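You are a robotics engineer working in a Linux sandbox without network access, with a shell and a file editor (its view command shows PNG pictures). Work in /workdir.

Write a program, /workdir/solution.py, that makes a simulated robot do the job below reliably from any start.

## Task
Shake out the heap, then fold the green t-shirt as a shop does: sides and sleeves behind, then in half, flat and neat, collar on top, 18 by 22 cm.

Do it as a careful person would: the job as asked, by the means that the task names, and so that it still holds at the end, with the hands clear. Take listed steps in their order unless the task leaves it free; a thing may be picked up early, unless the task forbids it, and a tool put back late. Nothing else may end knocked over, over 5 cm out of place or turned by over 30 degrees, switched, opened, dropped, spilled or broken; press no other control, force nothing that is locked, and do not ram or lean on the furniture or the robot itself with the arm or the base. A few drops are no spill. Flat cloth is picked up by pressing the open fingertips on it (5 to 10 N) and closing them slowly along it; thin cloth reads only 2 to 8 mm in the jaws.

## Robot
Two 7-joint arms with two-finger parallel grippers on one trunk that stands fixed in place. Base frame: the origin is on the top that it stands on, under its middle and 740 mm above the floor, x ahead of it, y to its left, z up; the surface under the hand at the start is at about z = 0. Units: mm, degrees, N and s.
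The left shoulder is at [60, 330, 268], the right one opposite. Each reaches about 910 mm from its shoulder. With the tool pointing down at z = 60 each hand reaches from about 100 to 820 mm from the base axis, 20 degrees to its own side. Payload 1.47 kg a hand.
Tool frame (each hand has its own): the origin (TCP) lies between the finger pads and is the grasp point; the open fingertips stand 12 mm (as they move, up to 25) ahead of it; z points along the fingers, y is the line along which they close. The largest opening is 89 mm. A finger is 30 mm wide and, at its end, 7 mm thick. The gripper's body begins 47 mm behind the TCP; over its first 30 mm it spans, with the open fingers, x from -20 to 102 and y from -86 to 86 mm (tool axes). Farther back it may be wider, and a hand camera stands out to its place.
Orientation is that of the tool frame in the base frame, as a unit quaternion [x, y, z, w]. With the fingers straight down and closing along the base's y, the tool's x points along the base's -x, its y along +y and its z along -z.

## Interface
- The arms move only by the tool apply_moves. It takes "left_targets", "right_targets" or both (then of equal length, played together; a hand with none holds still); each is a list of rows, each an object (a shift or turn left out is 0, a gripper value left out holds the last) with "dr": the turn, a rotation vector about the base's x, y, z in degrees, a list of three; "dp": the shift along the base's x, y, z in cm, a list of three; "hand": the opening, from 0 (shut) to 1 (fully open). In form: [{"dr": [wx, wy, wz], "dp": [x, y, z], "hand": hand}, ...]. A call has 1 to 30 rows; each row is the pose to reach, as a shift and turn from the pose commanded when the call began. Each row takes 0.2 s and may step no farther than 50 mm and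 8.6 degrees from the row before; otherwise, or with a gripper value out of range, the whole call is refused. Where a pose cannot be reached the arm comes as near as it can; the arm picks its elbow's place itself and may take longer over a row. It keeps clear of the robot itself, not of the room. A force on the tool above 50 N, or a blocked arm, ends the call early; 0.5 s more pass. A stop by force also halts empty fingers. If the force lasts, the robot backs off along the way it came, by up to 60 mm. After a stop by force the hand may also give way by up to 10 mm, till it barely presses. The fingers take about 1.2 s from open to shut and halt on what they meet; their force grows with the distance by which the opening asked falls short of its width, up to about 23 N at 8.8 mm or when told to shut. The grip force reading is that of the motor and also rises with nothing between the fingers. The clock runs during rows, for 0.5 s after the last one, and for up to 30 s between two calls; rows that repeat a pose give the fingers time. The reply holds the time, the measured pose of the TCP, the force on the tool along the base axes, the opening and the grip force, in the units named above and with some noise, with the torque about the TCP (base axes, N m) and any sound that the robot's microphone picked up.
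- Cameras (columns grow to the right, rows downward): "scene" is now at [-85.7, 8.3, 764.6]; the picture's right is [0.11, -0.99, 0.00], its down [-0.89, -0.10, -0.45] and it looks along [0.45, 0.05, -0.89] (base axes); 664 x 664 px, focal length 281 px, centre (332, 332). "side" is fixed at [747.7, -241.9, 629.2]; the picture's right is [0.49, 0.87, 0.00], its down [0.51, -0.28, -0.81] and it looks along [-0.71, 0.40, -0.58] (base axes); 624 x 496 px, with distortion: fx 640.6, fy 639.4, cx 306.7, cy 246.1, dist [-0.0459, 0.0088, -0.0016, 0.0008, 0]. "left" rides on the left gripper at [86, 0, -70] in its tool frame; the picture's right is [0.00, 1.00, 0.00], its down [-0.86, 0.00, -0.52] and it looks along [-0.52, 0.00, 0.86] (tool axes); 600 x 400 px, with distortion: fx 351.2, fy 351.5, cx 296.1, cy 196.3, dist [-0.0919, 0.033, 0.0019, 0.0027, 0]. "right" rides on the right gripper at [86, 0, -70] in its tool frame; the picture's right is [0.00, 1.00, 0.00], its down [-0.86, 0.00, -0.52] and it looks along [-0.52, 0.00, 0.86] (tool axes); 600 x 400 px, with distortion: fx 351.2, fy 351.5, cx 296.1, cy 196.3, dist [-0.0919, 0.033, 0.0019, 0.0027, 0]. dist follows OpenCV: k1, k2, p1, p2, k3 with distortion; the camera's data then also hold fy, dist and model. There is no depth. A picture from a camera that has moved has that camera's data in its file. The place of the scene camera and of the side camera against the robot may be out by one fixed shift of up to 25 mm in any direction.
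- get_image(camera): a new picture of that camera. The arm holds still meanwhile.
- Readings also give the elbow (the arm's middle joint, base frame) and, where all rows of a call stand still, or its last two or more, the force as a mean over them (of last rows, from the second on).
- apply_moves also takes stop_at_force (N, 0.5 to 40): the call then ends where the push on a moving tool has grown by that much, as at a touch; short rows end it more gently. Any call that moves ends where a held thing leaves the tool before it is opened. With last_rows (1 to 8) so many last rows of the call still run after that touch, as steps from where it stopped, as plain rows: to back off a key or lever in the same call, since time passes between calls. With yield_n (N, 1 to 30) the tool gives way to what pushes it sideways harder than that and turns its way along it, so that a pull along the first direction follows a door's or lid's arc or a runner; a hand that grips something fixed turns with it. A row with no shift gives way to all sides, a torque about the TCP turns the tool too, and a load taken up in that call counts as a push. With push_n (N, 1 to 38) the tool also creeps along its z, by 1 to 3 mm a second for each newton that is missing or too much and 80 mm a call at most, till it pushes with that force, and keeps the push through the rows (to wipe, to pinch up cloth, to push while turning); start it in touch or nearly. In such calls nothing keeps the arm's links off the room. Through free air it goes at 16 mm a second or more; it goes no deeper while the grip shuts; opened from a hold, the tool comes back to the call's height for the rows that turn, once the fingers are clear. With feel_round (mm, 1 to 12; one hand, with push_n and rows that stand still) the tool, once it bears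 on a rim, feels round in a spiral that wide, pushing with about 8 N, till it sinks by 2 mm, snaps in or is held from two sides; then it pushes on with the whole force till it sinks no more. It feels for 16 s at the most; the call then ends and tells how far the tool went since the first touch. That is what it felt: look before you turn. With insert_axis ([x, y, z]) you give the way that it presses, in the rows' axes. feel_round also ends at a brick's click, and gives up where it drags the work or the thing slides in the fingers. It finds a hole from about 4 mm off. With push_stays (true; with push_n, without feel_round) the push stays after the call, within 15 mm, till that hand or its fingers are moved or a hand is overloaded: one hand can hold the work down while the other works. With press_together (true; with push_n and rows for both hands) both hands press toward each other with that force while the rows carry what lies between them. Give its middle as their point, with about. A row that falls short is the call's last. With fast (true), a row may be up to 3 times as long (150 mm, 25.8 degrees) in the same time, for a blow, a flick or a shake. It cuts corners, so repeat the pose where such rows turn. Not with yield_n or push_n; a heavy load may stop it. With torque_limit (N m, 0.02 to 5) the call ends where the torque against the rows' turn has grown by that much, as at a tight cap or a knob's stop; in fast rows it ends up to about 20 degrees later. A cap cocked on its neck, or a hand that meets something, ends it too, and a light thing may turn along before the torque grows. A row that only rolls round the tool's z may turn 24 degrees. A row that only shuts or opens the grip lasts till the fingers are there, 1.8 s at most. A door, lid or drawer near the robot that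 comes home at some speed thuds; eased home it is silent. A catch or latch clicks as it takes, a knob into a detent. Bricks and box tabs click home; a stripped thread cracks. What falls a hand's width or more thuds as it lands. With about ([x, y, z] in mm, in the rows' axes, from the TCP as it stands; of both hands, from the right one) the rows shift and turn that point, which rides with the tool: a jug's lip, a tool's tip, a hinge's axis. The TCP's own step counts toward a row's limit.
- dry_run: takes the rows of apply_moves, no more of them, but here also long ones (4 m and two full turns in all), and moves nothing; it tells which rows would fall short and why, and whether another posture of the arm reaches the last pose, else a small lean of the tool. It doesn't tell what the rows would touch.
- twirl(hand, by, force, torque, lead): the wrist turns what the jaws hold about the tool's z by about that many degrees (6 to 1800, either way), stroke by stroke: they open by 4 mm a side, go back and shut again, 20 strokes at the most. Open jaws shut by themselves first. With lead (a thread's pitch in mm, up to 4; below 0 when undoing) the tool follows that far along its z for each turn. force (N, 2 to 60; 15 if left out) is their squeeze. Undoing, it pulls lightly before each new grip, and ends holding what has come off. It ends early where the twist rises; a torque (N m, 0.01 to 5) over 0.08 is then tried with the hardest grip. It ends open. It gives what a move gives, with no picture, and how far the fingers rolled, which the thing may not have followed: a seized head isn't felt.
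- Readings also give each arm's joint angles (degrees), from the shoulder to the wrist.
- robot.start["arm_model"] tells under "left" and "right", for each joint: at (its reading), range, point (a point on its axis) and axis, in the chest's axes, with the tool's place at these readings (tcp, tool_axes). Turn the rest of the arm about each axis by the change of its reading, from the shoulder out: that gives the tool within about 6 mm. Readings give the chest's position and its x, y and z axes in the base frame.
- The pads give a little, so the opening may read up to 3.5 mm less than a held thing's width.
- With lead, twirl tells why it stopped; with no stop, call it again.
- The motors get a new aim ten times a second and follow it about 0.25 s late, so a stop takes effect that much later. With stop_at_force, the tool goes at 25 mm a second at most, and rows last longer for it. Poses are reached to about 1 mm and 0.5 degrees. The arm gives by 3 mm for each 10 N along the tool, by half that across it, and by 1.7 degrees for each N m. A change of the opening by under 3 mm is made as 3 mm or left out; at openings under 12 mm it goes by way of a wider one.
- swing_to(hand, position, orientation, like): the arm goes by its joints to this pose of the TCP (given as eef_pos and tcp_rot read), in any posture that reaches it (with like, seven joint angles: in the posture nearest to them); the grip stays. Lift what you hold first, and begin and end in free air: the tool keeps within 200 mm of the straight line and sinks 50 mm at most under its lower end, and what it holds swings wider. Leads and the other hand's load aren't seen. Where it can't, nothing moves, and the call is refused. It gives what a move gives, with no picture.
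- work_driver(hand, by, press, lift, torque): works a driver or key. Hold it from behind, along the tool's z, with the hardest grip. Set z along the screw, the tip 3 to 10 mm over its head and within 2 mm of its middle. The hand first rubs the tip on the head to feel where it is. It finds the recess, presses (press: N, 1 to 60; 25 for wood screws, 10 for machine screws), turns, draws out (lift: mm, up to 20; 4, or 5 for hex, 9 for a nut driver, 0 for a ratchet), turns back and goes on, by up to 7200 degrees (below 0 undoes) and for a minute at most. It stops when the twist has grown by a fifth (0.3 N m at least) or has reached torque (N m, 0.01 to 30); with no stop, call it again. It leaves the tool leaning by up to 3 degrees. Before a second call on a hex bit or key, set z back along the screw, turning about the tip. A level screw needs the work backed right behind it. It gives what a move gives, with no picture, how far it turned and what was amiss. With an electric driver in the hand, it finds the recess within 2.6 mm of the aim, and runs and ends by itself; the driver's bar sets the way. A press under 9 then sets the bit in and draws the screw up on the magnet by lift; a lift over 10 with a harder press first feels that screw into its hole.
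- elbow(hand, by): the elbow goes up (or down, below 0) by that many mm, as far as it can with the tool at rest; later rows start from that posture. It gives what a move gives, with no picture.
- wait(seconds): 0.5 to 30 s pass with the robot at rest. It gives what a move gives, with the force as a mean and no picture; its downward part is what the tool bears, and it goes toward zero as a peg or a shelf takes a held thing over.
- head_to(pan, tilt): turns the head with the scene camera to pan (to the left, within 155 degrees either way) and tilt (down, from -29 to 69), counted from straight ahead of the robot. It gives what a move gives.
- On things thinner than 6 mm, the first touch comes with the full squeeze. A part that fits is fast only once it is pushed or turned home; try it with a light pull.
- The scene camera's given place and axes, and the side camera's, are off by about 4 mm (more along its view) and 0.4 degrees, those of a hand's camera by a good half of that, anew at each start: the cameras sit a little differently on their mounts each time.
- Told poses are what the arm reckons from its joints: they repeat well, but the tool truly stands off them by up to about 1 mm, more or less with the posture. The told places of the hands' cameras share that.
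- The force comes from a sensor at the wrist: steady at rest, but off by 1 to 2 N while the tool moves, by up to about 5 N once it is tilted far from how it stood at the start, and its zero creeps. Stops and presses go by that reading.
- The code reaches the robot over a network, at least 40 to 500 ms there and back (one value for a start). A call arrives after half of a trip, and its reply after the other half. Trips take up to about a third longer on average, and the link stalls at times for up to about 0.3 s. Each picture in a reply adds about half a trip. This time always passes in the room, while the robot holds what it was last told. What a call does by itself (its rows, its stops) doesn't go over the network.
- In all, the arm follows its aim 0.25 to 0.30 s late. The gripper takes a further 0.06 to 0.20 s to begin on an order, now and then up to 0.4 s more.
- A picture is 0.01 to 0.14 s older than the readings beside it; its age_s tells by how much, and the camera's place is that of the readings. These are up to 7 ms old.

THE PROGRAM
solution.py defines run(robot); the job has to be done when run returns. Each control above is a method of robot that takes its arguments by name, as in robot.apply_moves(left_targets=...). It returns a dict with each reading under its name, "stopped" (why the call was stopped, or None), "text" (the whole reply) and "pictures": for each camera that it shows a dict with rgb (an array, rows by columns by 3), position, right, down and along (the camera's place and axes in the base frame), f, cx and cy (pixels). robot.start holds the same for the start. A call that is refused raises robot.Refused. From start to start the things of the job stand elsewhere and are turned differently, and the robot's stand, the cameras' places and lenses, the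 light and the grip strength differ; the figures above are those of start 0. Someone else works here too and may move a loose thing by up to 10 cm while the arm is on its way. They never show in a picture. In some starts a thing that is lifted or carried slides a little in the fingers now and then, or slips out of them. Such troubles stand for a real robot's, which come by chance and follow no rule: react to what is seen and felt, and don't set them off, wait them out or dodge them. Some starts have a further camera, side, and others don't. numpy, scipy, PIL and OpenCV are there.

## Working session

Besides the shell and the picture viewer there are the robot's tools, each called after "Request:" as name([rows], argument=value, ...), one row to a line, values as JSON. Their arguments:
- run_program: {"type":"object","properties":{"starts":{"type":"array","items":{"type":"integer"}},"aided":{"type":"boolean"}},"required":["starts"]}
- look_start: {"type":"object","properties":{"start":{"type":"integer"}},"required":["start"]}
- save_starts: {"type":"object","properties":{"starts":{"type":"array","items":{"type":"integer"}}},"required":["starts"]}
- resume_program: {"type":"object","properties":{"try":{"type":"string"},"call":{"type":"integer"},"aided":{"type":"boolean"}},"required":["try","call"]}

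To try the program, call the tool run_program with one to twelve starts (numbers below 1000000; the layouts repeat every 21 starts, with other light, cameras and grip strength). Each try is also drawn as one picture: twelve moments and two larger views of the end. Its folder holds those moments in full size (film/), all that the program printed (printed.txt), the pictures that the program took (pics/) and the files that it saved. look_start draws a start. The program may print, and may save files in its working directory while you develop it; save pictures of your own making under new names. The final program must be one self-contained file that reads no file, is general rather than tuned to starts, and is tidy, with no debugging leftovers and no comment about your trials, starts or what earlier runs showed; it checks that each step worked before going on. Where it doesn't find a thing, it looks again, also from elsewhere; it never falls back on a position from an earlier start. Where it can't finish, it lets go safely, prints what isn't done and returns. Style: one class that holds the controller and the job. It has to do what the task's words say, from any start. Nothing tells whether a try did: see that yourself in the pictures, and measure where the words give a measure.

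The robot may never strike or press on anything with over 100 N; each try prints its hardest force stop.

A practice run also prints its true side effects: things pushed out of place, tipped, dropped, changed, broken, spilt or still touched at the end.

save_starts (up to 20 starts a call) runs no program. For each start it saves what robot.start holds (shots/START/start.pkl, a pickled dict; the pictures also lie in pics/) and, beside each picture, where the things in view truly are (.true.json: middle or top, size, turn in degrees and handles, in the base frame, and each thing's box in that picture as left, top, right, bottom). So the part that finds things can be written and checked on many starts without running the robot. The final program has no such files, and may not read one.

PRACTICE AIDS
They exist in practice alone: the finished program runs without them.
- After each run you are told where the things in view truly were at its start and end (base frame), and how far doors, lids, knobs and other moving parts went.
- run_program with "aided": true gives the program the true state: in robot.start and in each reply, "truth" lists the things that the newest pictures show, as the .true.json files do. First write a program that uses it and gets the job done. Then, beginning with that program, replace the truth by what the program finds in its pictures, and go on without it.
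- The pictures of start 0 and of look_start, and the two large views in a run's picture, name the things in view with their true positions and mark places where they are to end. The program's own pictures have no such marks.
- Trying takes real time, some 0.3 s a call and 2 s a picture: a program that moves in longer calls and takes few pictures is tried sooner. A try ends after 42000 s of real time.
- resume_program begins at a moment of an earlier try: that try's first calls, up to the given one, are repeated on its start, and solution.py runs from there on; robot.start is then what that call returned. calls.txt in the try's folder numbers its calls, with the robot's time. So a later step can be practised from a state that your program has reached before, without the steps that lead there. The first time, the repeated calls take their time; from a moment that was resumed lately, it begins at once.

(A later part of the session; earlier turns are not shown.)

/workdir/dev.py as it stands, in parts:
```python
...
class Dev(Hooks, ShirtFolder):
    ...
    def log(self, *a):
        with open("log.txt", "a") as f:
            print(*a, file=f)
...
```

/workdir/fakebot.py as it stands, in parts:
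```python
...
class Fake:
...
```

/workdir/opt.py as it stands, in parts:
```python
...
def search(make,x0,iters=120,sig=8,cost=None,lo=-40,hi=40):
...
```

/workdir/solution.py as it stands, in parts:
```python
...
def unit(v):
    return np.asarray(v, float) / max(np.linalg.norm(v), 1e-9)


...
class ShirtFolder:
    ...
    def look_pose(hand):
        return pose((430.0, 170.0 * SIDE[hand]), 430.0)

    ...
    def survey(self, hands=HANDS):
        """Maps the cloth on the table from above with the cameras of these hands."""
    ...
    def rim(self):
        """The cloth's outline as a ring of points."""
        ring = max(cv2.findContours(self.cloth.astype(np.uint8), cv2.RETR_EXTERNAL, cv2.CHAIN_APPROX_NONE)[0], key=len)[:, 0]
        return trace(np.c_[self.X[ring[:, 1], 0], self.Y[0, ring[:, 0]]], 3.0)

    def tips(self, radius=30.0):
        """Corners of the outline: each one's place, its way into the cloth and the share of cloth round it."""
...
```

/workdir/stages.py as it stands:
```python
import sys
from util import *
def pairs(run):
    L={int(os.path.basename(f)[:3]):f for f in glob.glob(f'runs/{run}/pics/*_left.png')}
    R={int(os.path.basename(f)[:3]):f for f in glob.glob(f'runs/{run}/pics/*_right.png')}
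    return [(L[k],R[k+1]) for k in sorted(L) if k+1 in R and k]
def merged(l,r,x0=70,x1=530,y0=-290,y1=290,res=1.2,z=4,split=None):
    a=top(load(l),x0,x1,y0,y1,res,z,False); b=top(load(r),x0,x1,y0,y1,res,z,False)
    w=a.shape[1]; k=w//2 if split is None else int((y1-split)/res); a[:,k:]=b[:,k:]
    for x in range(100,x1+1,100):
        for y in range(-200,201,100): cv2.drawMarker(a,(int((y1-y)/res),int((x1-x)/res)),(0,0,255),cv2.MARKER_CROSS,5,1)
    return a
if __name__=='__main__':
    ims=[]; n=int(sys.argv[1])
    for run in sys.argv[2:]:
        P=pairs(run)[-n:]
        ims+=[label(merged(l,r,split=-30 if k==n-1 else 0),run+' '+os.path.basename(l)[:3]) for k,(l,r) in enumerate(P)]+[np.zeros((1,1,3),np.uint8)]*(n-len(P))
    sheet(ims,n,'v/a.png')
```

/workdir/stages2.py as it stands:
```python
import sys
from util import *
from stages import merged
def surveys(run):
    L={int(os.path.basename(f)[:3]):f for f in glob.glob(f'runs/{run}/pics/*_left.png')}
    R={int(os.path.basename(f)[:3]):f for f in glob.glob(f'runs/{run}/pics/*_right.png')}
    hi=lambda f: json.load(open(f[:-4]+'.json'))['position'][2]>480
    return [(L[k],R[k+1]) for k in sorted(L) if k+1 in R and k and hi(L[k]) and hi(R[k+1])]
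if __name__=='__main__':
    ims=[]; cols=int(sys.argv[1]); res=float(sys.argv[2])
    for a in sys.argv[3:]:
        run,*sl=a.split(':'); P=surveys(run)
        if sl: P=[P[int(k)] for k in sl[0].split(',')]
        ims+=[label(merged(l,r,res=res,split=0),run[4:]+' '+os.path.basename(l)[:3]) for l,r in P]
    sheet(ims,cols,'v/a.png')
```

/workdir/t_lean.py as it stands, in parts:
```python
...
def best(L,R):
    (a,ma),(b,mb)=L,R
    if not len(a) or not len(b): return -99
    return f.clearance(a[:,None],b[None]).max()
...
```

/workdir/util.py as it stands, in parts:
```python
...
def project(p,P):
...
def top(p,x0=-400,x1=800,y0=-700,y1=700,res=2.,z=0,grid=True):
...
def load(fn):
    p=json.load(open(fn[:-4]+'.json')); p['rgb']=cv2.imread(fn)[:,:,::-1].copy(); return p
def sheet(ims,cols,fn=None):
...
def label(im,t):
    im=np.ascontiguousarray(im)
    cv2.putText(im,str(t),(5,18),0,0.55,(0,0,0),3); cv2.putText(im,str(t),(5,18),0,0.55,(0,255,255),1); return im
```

View /workdir/v/b.png

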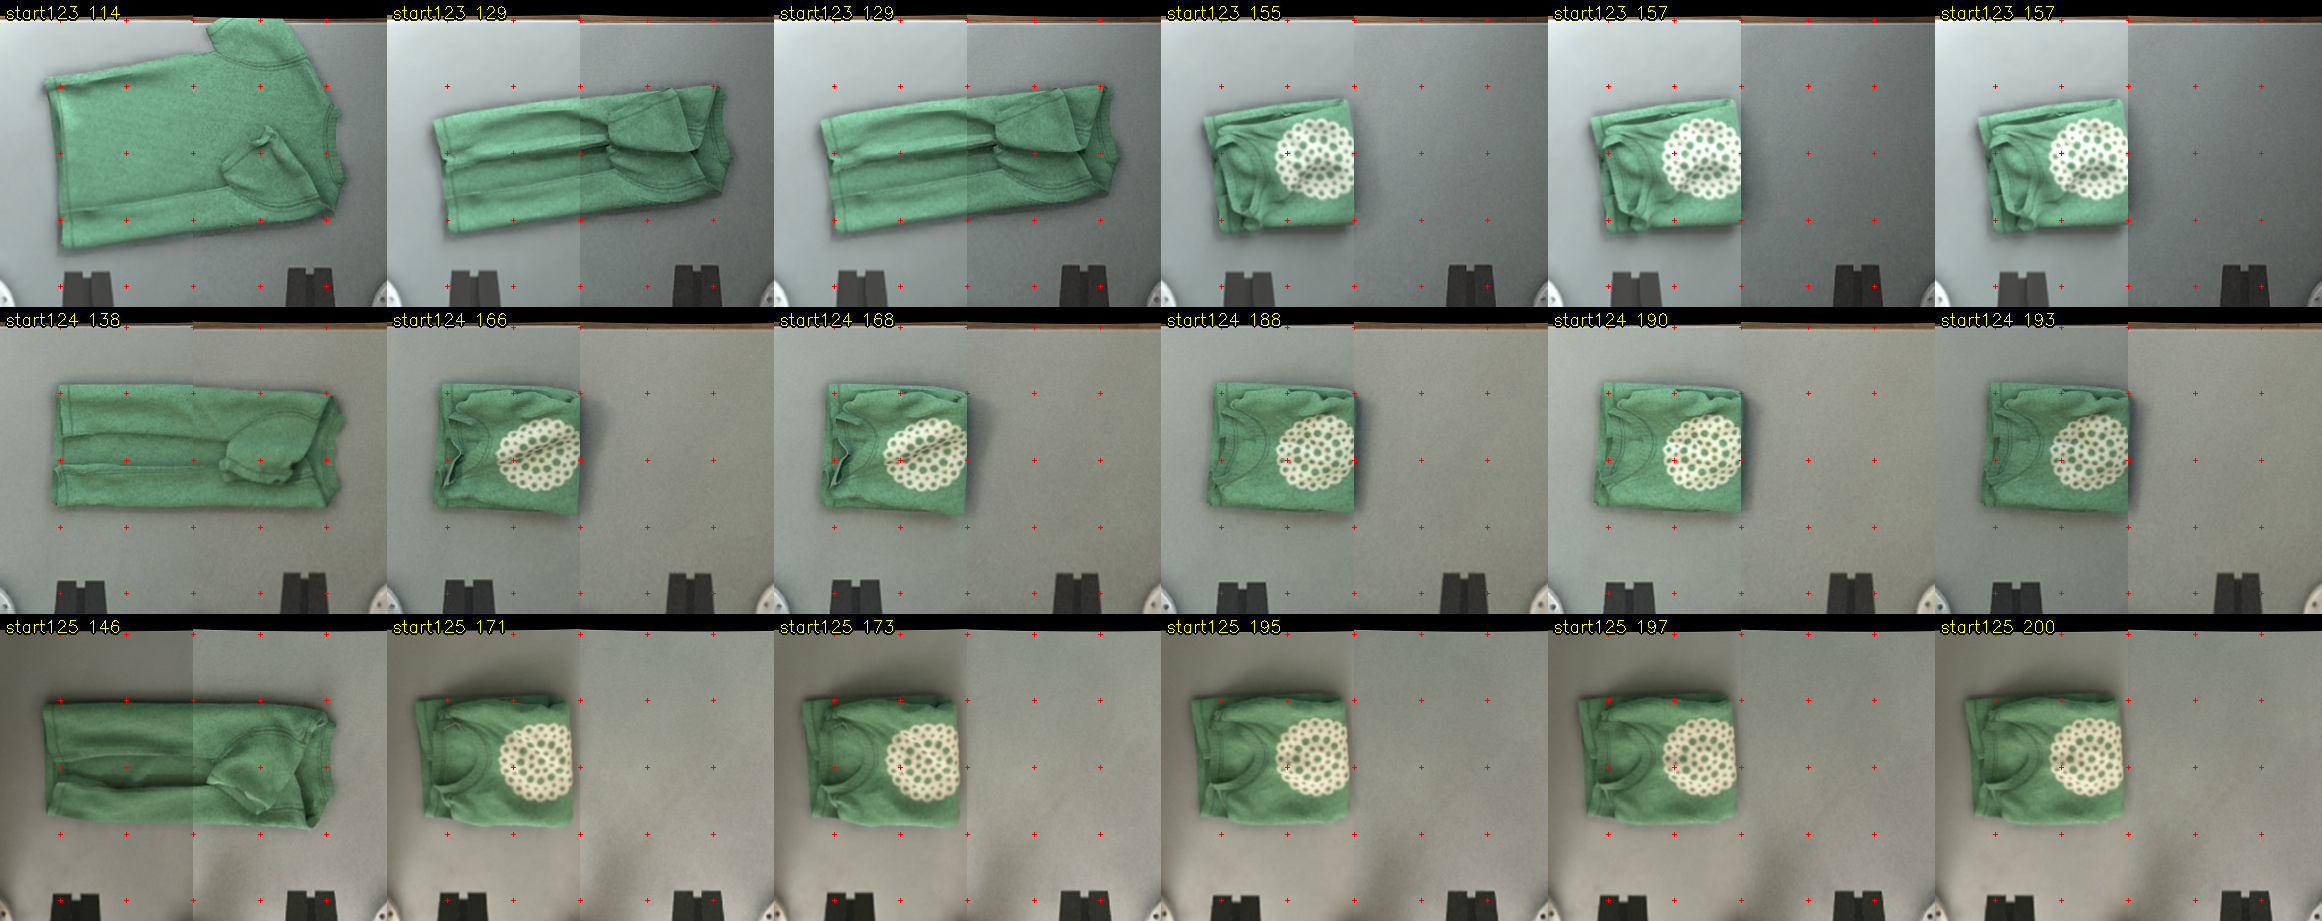

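```bash
cd /workdir; cat > cl.py <<'EOF'
import re,glob,sys
for f in sorted(glob.glob(f'runs/{sys.argv[1]}*/log.txt')):
    L=[l for l in open(f) if not l.startswith('   ')]
    prev=None; out=[]
    for l in L:
        m=re.search(r'real (\d+) t ([\d.]+)',l); w=[float(x) for x in re.findall(r' w([\d.]+) ',l)]
        F=[eval(x)[2] for x in re.findall(r'F(\[[^\]]*\])',l)]
        cur=(l.split()[0],int(m[1]),float(m[2]),w,F)
        if prev and cur[0] in('close','pinch') and any(a>12 and b<12 for a,b in zip(prev[3],w)):
            out.append('%.1fs/%d '%(cur[2]-prev[2],cur[1])+','.join('%.0f>%.1f F%.0f>%.0f'%(a,b,d,c) for a,b,c,d in zip(prev[3],w,F,prev[4]) if a>12 and b<12))
        prev=cur
    print(f[5:-8],' | '.join(out),'\n')
EOF
python cl.py 012; for n in 123 124 125; do echo $n; grep "truth right" runs/012_start$n/log.txt | tail -12 | awk -F'] ' '{print $3}' | cut -c1-10 | tr '\n' ';'; echo; done; python stages2.py 6 1.8 012_start120 012_start121 012_start122
```

```text
012_start120 7.4s/398 38>2.3 F15>8 | 3.3s/85 39>3.2 F10>9 | 3.8s/98 38>2.3 F4>7 | 7.2s/351 38>3.9 F5>7 | 7.2s/183 38>3.9 F3>7 | 7.1s/204 38>3.9 F2>6 | 3.1s/73 38>3.9 F6>7 | 2.8s/75 38>2.8 F2>8 | 7.3s/152 38>3.7 F4>6 | 7.2s/123 38>3.9 F5>8 | 2.8s/55 38>3.7 F4>7 | 7.2s/175 38>4.4 F4>6 | 7.3s/160 27>6.9 F7>8,27>8.5 F8>9 

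012_start121 2.6s/148 39>2.4 F13>9 | 2.6s/92 38>3.2 F10>10 | 2.0s/61 38>3.6 F4>6 | 6.0s/297 38>3.6 F3>6 | 1.9s/57 39>3.2 F10>9 | 6.0s/168 26>2.4 F5>5,26>4.4 F6>7 | 6.0s/132 38>3.2 F3>9 | 6.0s/165 38>4.8 F4>7 | 6.0s/286 38>2.8 F4>8 | 2.0s/34 38>3.2 F5>8 | 2.0s/35 38>2.8 F4>6 | 2.0s/45 38>2.8 F4>7 | 5.9s/127 38>3.6 F4>9 

012_start122 2.6s/159 39>1.5 F14>8 | 2.8s/120 39>5.3 F9>7 | 7.3s/247 39>3.5 F8>7 | 6.8s/138 38>2.9 F6>7 | 3.2s/138 39>2.0 F10>6 | 7.0s/134 38>3.5 F6>7 | 2.8s/61 38>4.4 F4>6 | 7.0s/211 38>3.3 F4>7 | 3.0s/71 38>4.0 F4>7 | 3.2s/64 26>2.0 F6>6,26>2.0 F4>9 | 7.4s/159 38>3.5 F3>8 | 2.4s/52 39>4.0 F9>6 | 7.0s/176 38>4.4 F7>7 

012_start123 2.7s/138 39>6.4 F11>11 | 7.0s/194 39>3.2 F9>8 | 3.3s/79 38>3.2 F5>9 | 6.9s/244 38>3.2 F3>8 | 6.9s/142 26>3.6 F5>7,26>4.3 F6>7 | 11.0s/236 26>3.2 F4>6,34>3.6 F5>6 | 7.1s/250 26>3.2 F3>7,34>4.1 F4>7 | 7.3s/261 40>4.3 F1>5,40>4.3 F3>8 

012_start124 6.0s/355 39>4.9 F12>10 | 2.1s/42 38>2.0 F3>7 | 6.0s/148 38>5.2 F6>10 | 2.7s/68 38>3.5 F4>7 | 2.6s/53 26>1.7 F4>7,26>3.5 F4>6 | 2.1s/43 26>2.9 F4>6,32>4.1 F5>6 | 2.1s/81 26>3.5 F8>9,26>4.3 F7>9 | 2.0s/48 26>2.3 F4>7,32>2.9 F3>7 | 6.0s/137 28>2.0 F3>5,28>0.0 F6>3 | 2.7s/100 36>2.9 F3>8 

012_start125 2.7s/166 38>6.0 F10>6 | 7.1s/198 39>5.2 F8>8 | 2.8s/64 38>2.4 F3>7 | 3.0s/66 38>2.4 F4>5 | 7.1s/204 26>3.2 F6>8,26>3.2 F2>7 | 7.1s/148 26>2.8 F3>15,28>3.2 F5>10 | 6.9s/204 26>2.4 F8>7,27>5.2 F8>7 | 7.0s/212 26>2.8 F6>7,28>3.2 F2>6 | 7.4s/325 32>4.1 F0>6,32>3.2 F7>8 

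123
0.2 73.0 [;0.24 103.0;0.58 51.0 ;0.55 42.0 ;0.55 42.0 ;0.75 17.0 ;0.75 17.0 ;0.77 22.0 ;0.49 29.0 ;0.49 29.0 ;0.25 43.0 ;
124
0.65 40.0 ;0.83 25.0 ;0.83 25.0 ;0.76 30.0 ;0.76 30.0 ;0.75 30.0 ;0.75 30.0 ;0.5 33.0 [;0.5 33.0 [;0.51 33.0 ;0.26 55.0 ;0.27 42.0 ;
125
0.55 35.0 ;0.55 35.0 ;0.92 36.0 ;0.92 36.0 ;0.76 30.0 ;0.76 30.0 ;0.76 30.0 ;0.76 30.0 ;0.5 31.0 [;0.5 31.0 [;0.28 47.0 ;0.28 36.0 ;
```

View /workdir/v/a.png

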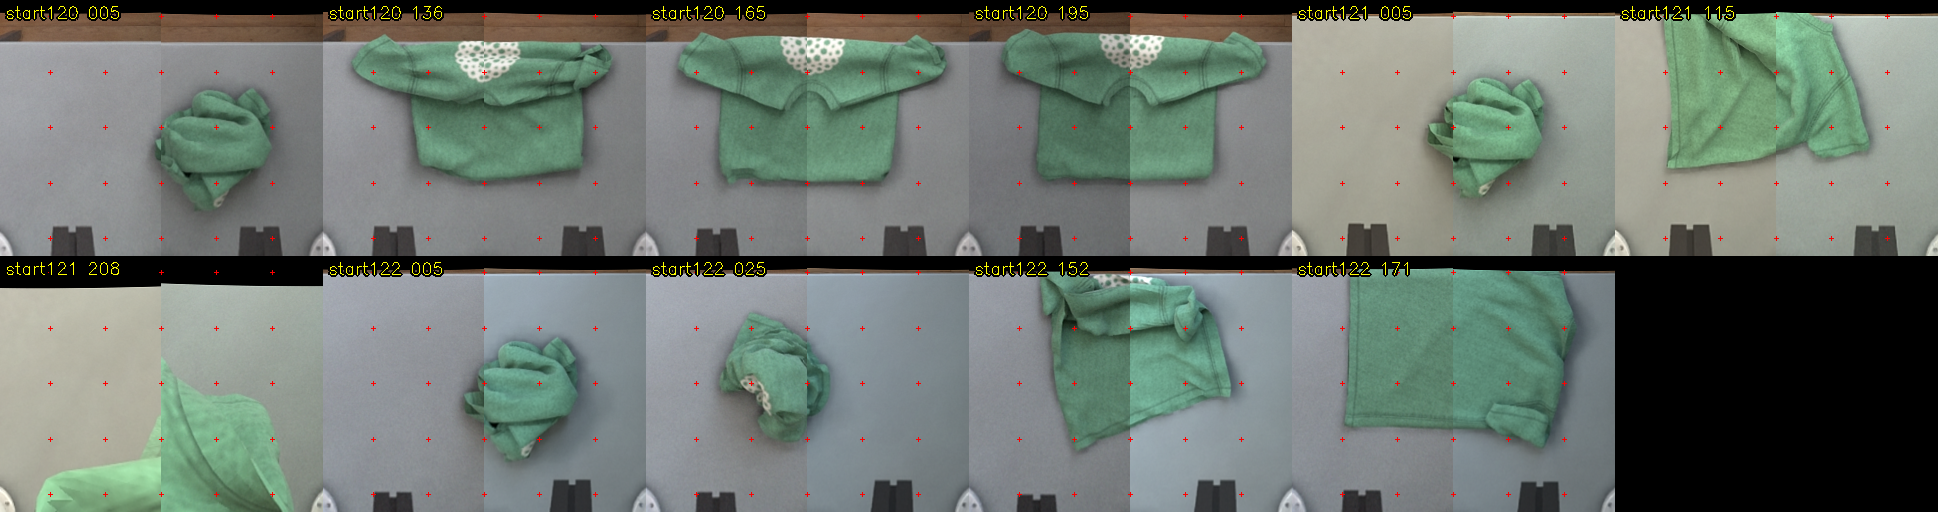

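```bash
cd /workdir; cat > seq.py <<'EOF'
# per hold: head view of the hanging shirt + top view of the trailed shirt with the chosen tail
import sys,re,ast
from util import *
ims=[]; cols=int(sys.argv[1])
for run in sys.argv[2:]:
    run,*sl=run.split(':')
    files=sorted(glob.glob(f'runs/{run}/pics/*.png'))[3:]
    files=[f for f in files if not f.endswith('_side.png')]
    items=[]
    for k,f in enumerate(files):
        p=json.load(open(f[:-4]+'.json'))
        if f.endswith('scene.png') and k+1<len(files) and int(os.path.basename(f)[:3])>0:
            g=files[k+1]; q=json.load(open(g[:-4]+'.json'))
            if q['position'][2]>480 and not g.endswith('scene.png'):
                P=load(f); ys=np.arange(300,-300,-2.5); zs=np.arange(520,0,-2.5); Z,Y=np.meshgrid(zs,ys,indexing='ij')
                uv=project(P,np.stack([np.full_like(Z,400.),Y,Z],-1)).astype(np.float32)
                a=cv2.remap(np.ascontiguousarray(P['rgb'][:,:,::-1]),uv[...,0],uv[...,1],cv2.INTER_CUBIC)
                b=top(load(g),90,510,-300,300,2.5,4,False)
                items.append(label(np.vstack([a,b]),run[9:]+' '+os.path.basename(f)[:3]+os.path.basename(g)[4]))
    if sl: items=items[slice(*map(int,sl[0].split('-')))]
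    ims+=items+[np.zeros((1,1,3),np.uint8)]*(-len(items)%cols)
sheet(ims,cols,'v/a.png')
EOF
python seq.py 8 012_start120:0-8 012_start121:0-8 012_start122:0-8; grep -A3 "hanging" runs/012_start120/log.txt | grep -v "^--\|held" | cut -c1-150 | tail -12;  grep -B1 "hanging" runs/012_start120/log.txt | grep truth | cut -c1-120 | tail -3
```

```text
   hanging (np.float64(285.0), np.float64(4284.0))
trail_from_both apply real 80 t 215.9   l [204, 219, 305, 0, 35, -12] F[-0.6, -1.2, 0.7] w3.9 el[-20, 327, 555] r [205, -219, 304, 60, 35, 12] F[0.0, 
trail_from_both apply real 116 t 219.8   l [419, 218, 30, 0, 20, 12] F[-0.4, -0.6, 0.0] w3.9 el[183, 319, 539] r [420, -218, 30, 0, 20, -12] F[0.3, 1.
   hanging (np.float64(282.0), np.float64(18.0))
trail_from_both apply real 68 t 243.3   l [204, 223, 303, 0, 36, -12] F[-0.6, -0.7, 0.6] w2.8 el[-17, 330, 556] r [204, -222, 301, 0, 36, 12] F[0.0, 1
trail_from_both apply real 56 t 246.2   l [419, 222, 31, 0, 20, 12] F[-0.7, 0.2, -0.2] w2.8 el[181, 318, 540] r [418, -222, 30, 0, 20, -11] F[0.1, 0.9
   hanging (np.float64(285.0), np.float64(63.0))
trail_from_both apply real 39 t 308.6   l [205, 231, 305, 0, 36, -11] F[-0.7, -0.7, 0.8] w3.2 el[-18, 333, 555] r [205, -230, 307, 0, 36, 11] F[-0.2, 
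trail_from_both apply real 55 t 311.7   l [419, 230, 30, 0, 20, 12] F[-0.8, 0.0, 0.0] w3.2 el[180, 318, 540] r [419, -230, 31, 0, 20, -12] F[0.1, 0.9,
   hanging (np.float64(285.0), np.float64(72.0))
trail_from_both apply real 57 t 368.2   l [205, 219, 305, 0, 35, -12] F[-0.7, -0.6, 0.7] w3.2 el[-25, 316, 553] r [205, -219, 305, 7, 35, 12] F[-0.2, 
trail_from_both apply real 70 t 371.3   l [419, 219, 29, 0, 20, 12] F[-0.9, 0.1, 0.1] w3.2 el[182, 325, 539] r [420, -220, 29, 0, 20, -12] F[0.1, 1.0,
   truth scene [[435, -177, 204], [417, 116, 188], [392, 223, 492], [396, -190, 493]] [370.0, -2.0, 391.0] 0.22 508.0 [[
   truth scene [[423, -150, 184], [422, 151, 187], [384, 231, 488], [396, -231, 495]] [356.0, 2.0, 408.0] 0.25 507.0 [[3
   truth scene [[424, -142, 182], [419, 160, 190], [389, 219, 490], [389, -222, 488]] [360.0, 5.0, 403.0] 0.23 507.0 [[3
```

View /workdir/v/a.png

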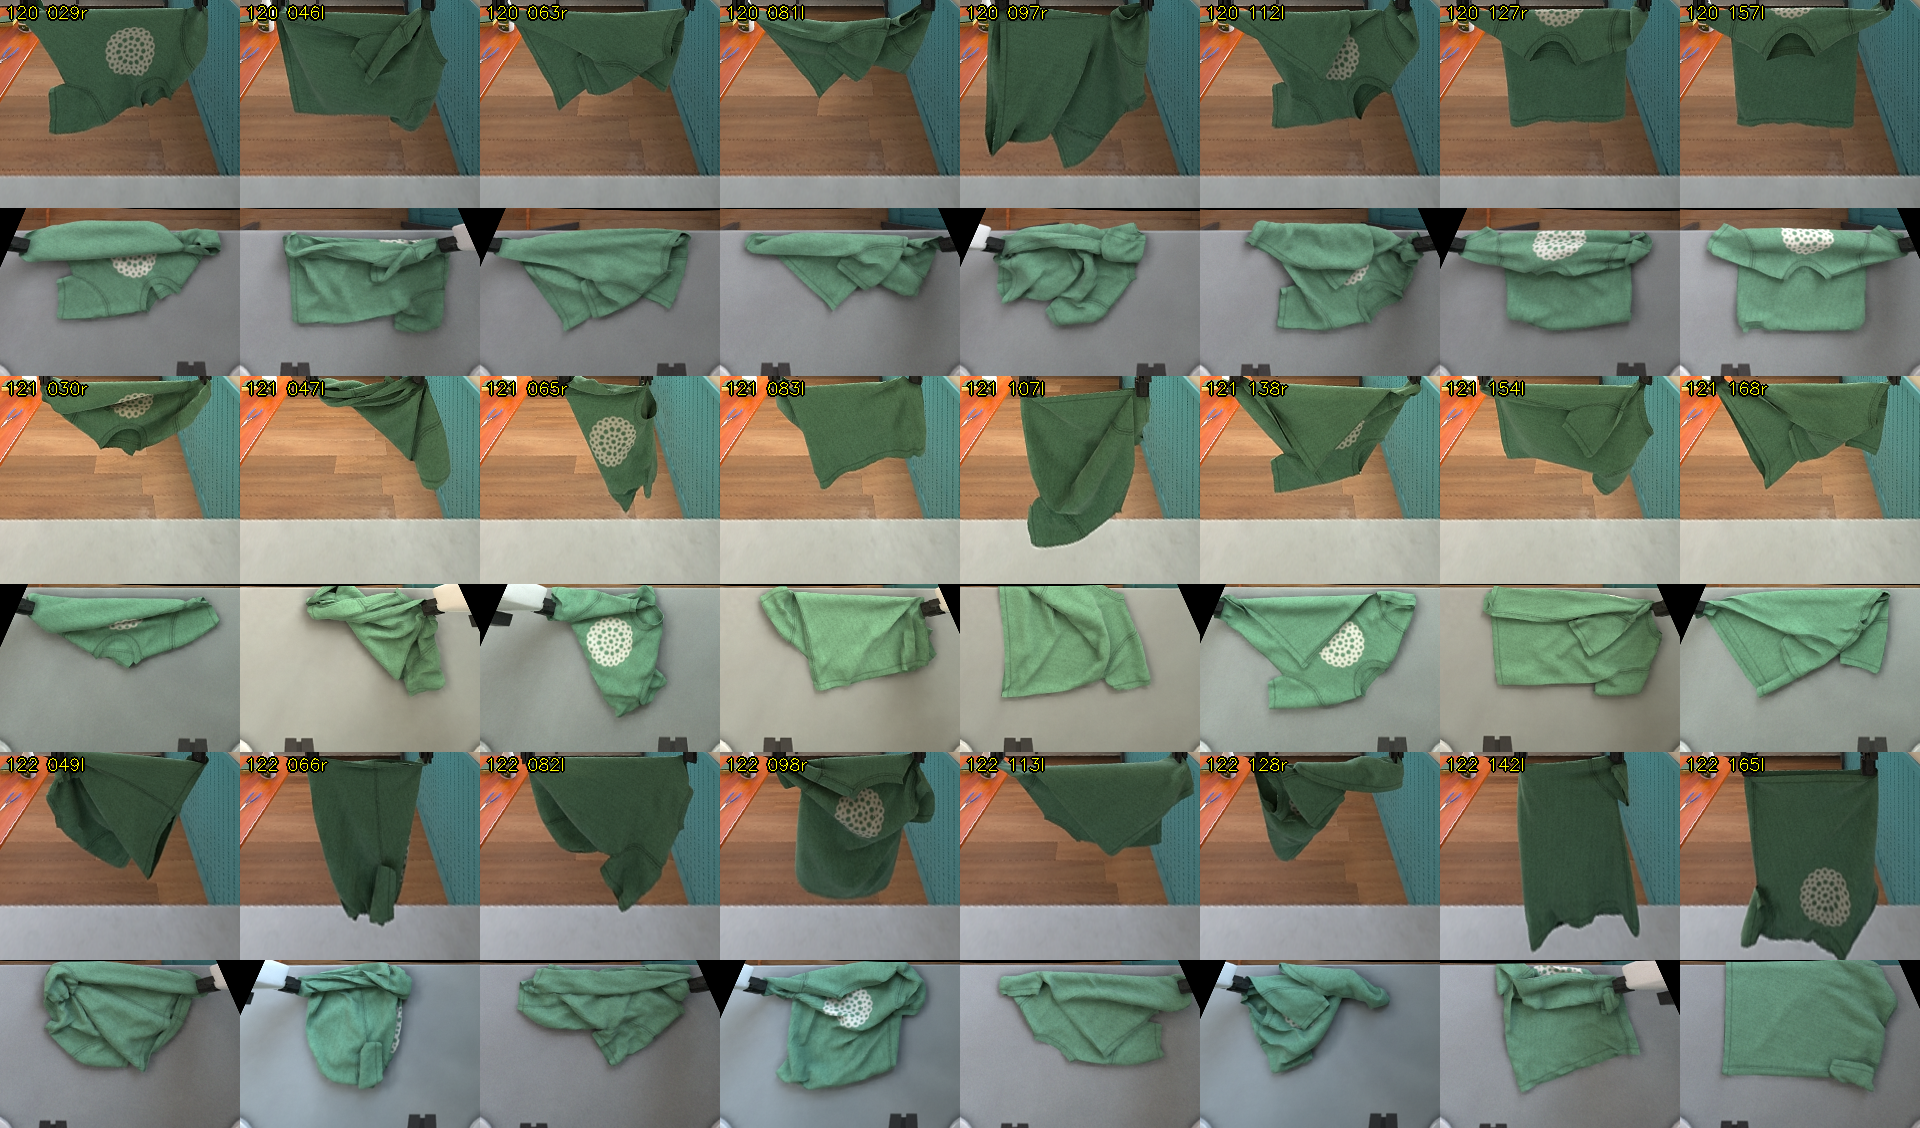

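```bash
cd /workdir; cat t_pol.py; cat unf.py; python seq.py 8 012_start123 012_start125 012_start124:0-2 009_start107 009_start110 009_start112 009_start106:0-8 2>&1 | tail -1
```

```text
import numpy as np, collections
H=np.array([(0,0),(158,0),(158,250),(197,243),(243,332),(140,386),(62,414),(52,428),(0,418)],float); W=np.vstack([H,H[-2:0:-1]*(-1,1)])
C={'H':(158,0),'s':(197,243),'S':(243,332),'n':(52,428)}
C={k+t:np.array(v)*(g,1) for k,v in C.items() for t,g in (('+',1),('-',-1))}
mid=np.array([0,230.])
def inset(p): 
    return p+16*(mid-p)/np.linalg.norm(mid-p)
def hang(P,Q,X):
    L=np.linalg.norm(Q-P); u=(Q-P)/L; t=(X-P)@u; d=abs((X-P)@[-u[1],u[0]])
    if t<0: return 0.3*t,np.linalg.norm(X-P)*0.97
    if t>L: return L+0.3*(t-L),np.linalg.norm(X-Q)*0.97
    return t,d
def run(policy,rng,noise=20,w=0):
    import cv2
    while True:
        P=rng.uniform((-243,0),(243,428))
        if cv2.pointPolygonTest(W.astype(np.float32),tuple(P),False)>0: break
    k=max(C,key=lambda k:np.linalg.norm(C[k]-P)+rng.normal()*noise)
    hold=[('r',P),(k,inset(C[k]))]; path=[]; kept=0
    for n in range(1,15):
        a,b=hold; L=np.linalg.norm(a[1]-b[1]); path.append(a[0]+b[0])
        if a[0][0] in 'sS' and b[0][0] in 'sS' and a[0][1]!=b[0][1]: return n,path
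        h={k:hang(a[1],b[1],X) for k,X in C.items()}
        k=max(h,key=lambda k:h[k][1]+rng.normal()*noise); t=h[k][0]+rng.normal()*noise
        rel=policy(t,L,h[k][1],kept)
        k=max(h,key=lambda k:h[k][1]+w*abs(h[k][0]-(L if rel==0 else 0))+rng.normal()*noise)
        kept=kept+1 if rel==1 else 0
        hold=[hold[1-rel],(k,inset(C[k]))]
    return 15,path


pols={'fifo':lambda t,L,d,k:0,'near>400,k<1':lambda t,L,d,k:int(t>L/2) if L>400 and k<1 else 0}
for name,p in pols.items():
  for w in (0,.15,.3,.5):
    rng=np.random.default_rng(0); R=[run(p,rng,w=w) for _ in range(1500)]; n=np.array([r[0] for r in R])
    print(name,w,n.mean().round(2),np.bincount(n)[1:],collections.Counter(' '.join(r[1][:7]) for r in R if r[0]>5).most_common(2))
import sys
from util import *
import t_vis as V
def hang(p,x=400,res=2.6):
    Z,Y=np.meshgrid(np.arange(620,0,-res),np.arange(330,-330,-res),indexing='ij')
    uv=project(p,np.stack([np.full_like(Z,x),Y,Z],-1)).astype(np.float32)
    return cv2.remap(np.ascontiguousarray(p['rgb'][:,:,::-1]),uv[...,0],uv[...,1],cv2.INTER_CUBIC)
if __name__=='__main__':
    rows=[]
    for run in sys.argv[2:]:
        ims=[]; fs=sorted(glob.glob(f'runs/{run}/pics/*.png')); fs=[f for f in fs if not os.path.basename(f).startswith('000') and 'side' not in f][2:]
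        last=max(k for k,f in enumerate(fs) if 'scene' in f)
        for k,f in enumerate(fs[:last+1]):
            n=os.path.basename(f)[:-4]
            if 'scene' in f: ims.append(label(hang(load(f)),run[4:]+' '+n[:3]))
            elif 'right' in f and 'left' in fs[k-1] and int(n[:3])-1==int(os.path.basename(fs[k-1])[:3]): continue
            else: ims.append(label(top(load(f),0,560,-300,300,res=2.36,z=3,grid=False),n[:5]))
        rows.append(ims)
    n=int(sys.argv[1]); out=[]
    for r in rows: out+=r+[np.zeros((1,1,3),np.uint8)]*(-len(r)%n)
    sheet(out,n,'v/a.png')
```

View /workdir/v/a.png

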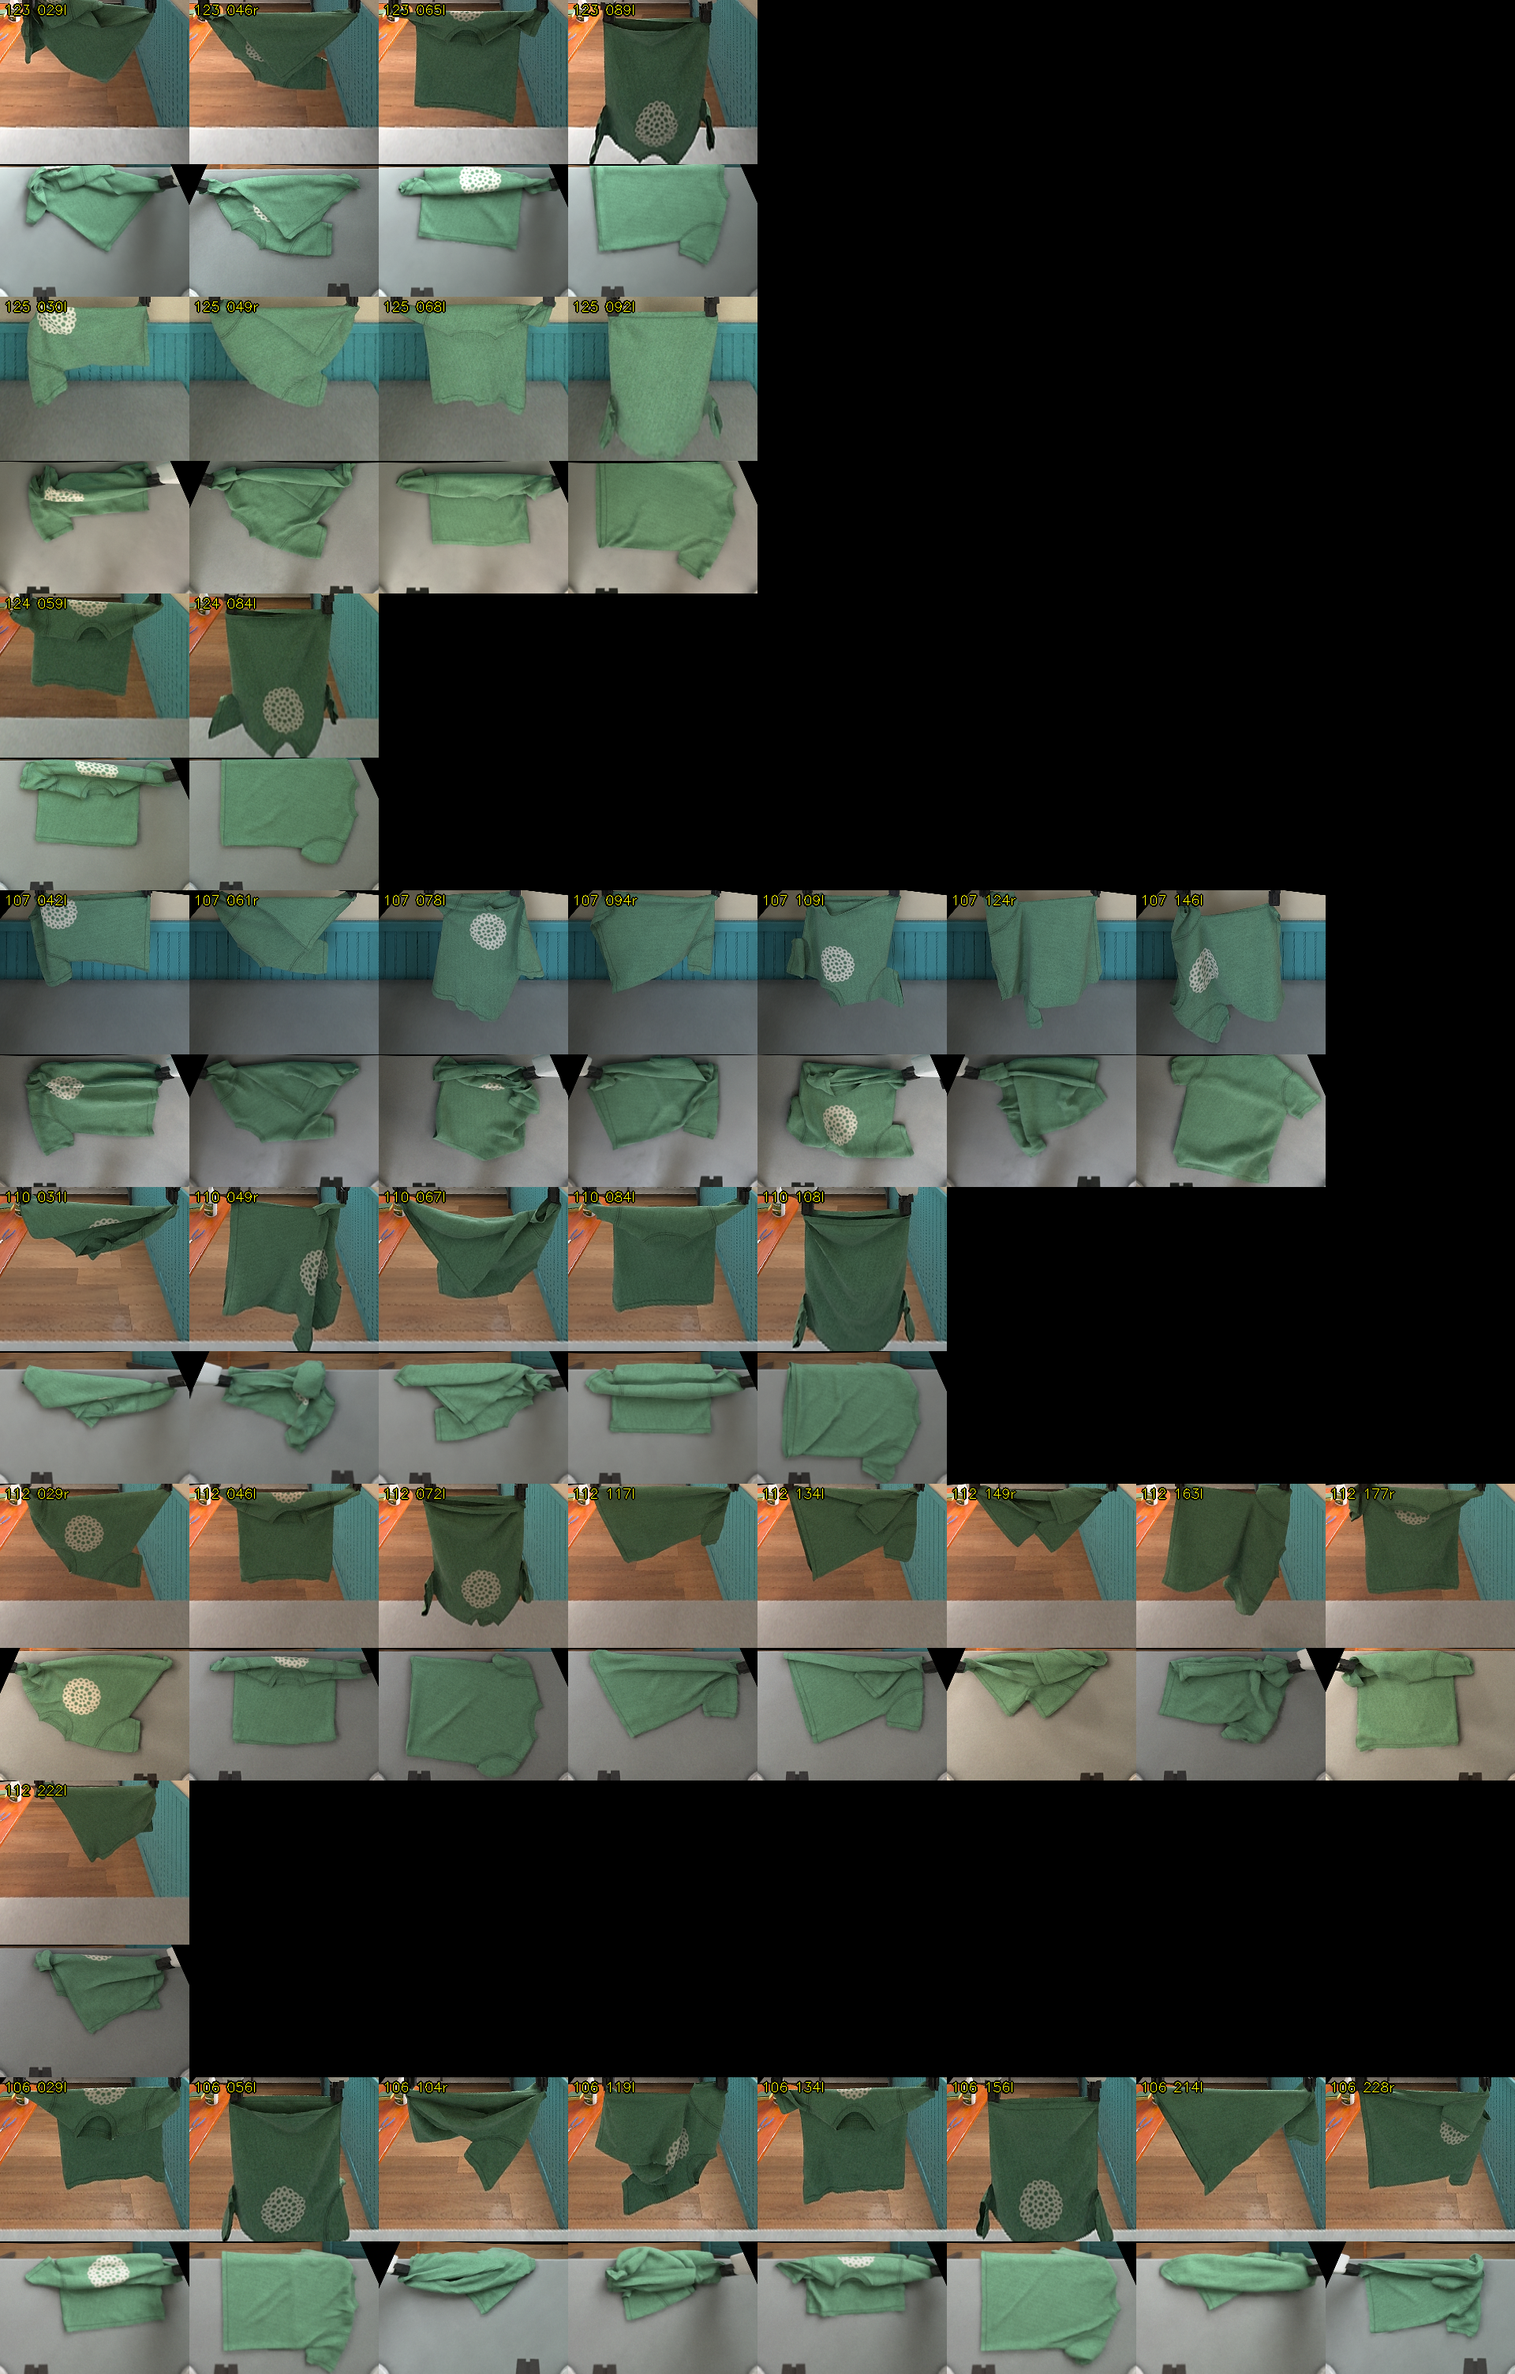

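```bash
cd /workdir; cat > t_hem.py <<'EOF'
import sys,re,ast,pickle
from util import *
import solution as S
from fakebot import Fake
class V(S.ShirtFolder):
    def withdraw(s,h): pass
    def picture(s,c): return dict(load(s.files[c]),name=c)
out=[]
for run in sorted(os.listdir('runs')):
    if run[:3] not in sys.argv[1].split(','): continue
    f=V(Fake(0)); f.aim={h:f.look_pose(h) for h in S.HANDS}
    fs=sorted(glob.glob(f'runs/{run}/pics/*.png')); fs=[x for x in fs if not os.path.basename(x).startswith('000') and 'side' not in x]
    hi=lambda x:'scene' not in x and abs(json.load(open(x[:-4]+'.json'))['position'][2]-524)<8
    f.files={'left':fs[0],'right':fs[1]}
    try: f.survey()
    except Exception as e: print(run,e); continue
    for k,x in enumerate(fs[2:-1],2):
        if not('scene' in fs[k-1] and hi(x)) or (hi(fs[k+1]) and 'right' in fs[k+1] and int(os.path.basename(fs[k+1])[:3])-int(os.path.basename(x)[:3])==1): continue
        h=os.path.basename(x)[4:-4]; f.files={h:x}
        try: f.survey([h])
        except S.Trouble: continue
        out.append((run,x,f.cloth.copy(),f.seen.copy(),f.print.copy(),f.table_end))
pickle.dump(out,open('v/trailed.pkl','wb')); print(len(out))
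EOF
python t_hem.py 008,009,012
cat > t_hem2.py <<'EOF'
import pickle,sys
from util import *
import solution as S
from fakebot import Fake
f=S.ShirtFolder(Fake(0)); ims=[]
for run,x,f.cloth,f.seen,f.print,f.table_end in pickle.load(open('v/trailed.pkl','rb')):
    ring=f.rim(); tips=[t for t in f.tips() if t[2]<.40]; best=None
    for k,(a,ia,sa) in enumerate(tips):
        for b,ib,sb in tips[:k]:
            span,al=np.linalg.norm(b-a),S.unit(b-a); up=np.array([-al[1],al[0]]); up*=np.sign(up@(ia+ib))
            if up[0]<.85 or not 255<span<345: continue
            d=lambda E:np.linalg.norm(E[:,None]-ring[None],axis=2).min(1)
            hem=d(np.linspace(a,b,16)); sides=np.r_[d(np.linspace(a+75*up,a,6)),d(np.linspace(b+75*up,b,6))]
            m=np.r_[hem,sides].mean()
            if m<14 and (best is None or m<best[0]): best=(m,span,hem.mean(),hem.max(),sides.mean(),sides.max(),max(sa,sb),np.degrees(np.arccos(up[0])))
    if best:
        im=top(load(x),120,510,-280,280,2.2,4,False); label(im,run[2:].replace('start','')+' '+os.path.basename(x)[:3])
        cv2.putText(im,'%.0f L%.0f h%.0f/%.0f s%.0f/%.0f %.2f a%.0f'%best,(2,170),0,.42,(0,0,255),1); ims.append(im)
sheet(ims,7,'v/a.png')
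EOF
python t_hem2.py
```

```text
87
```

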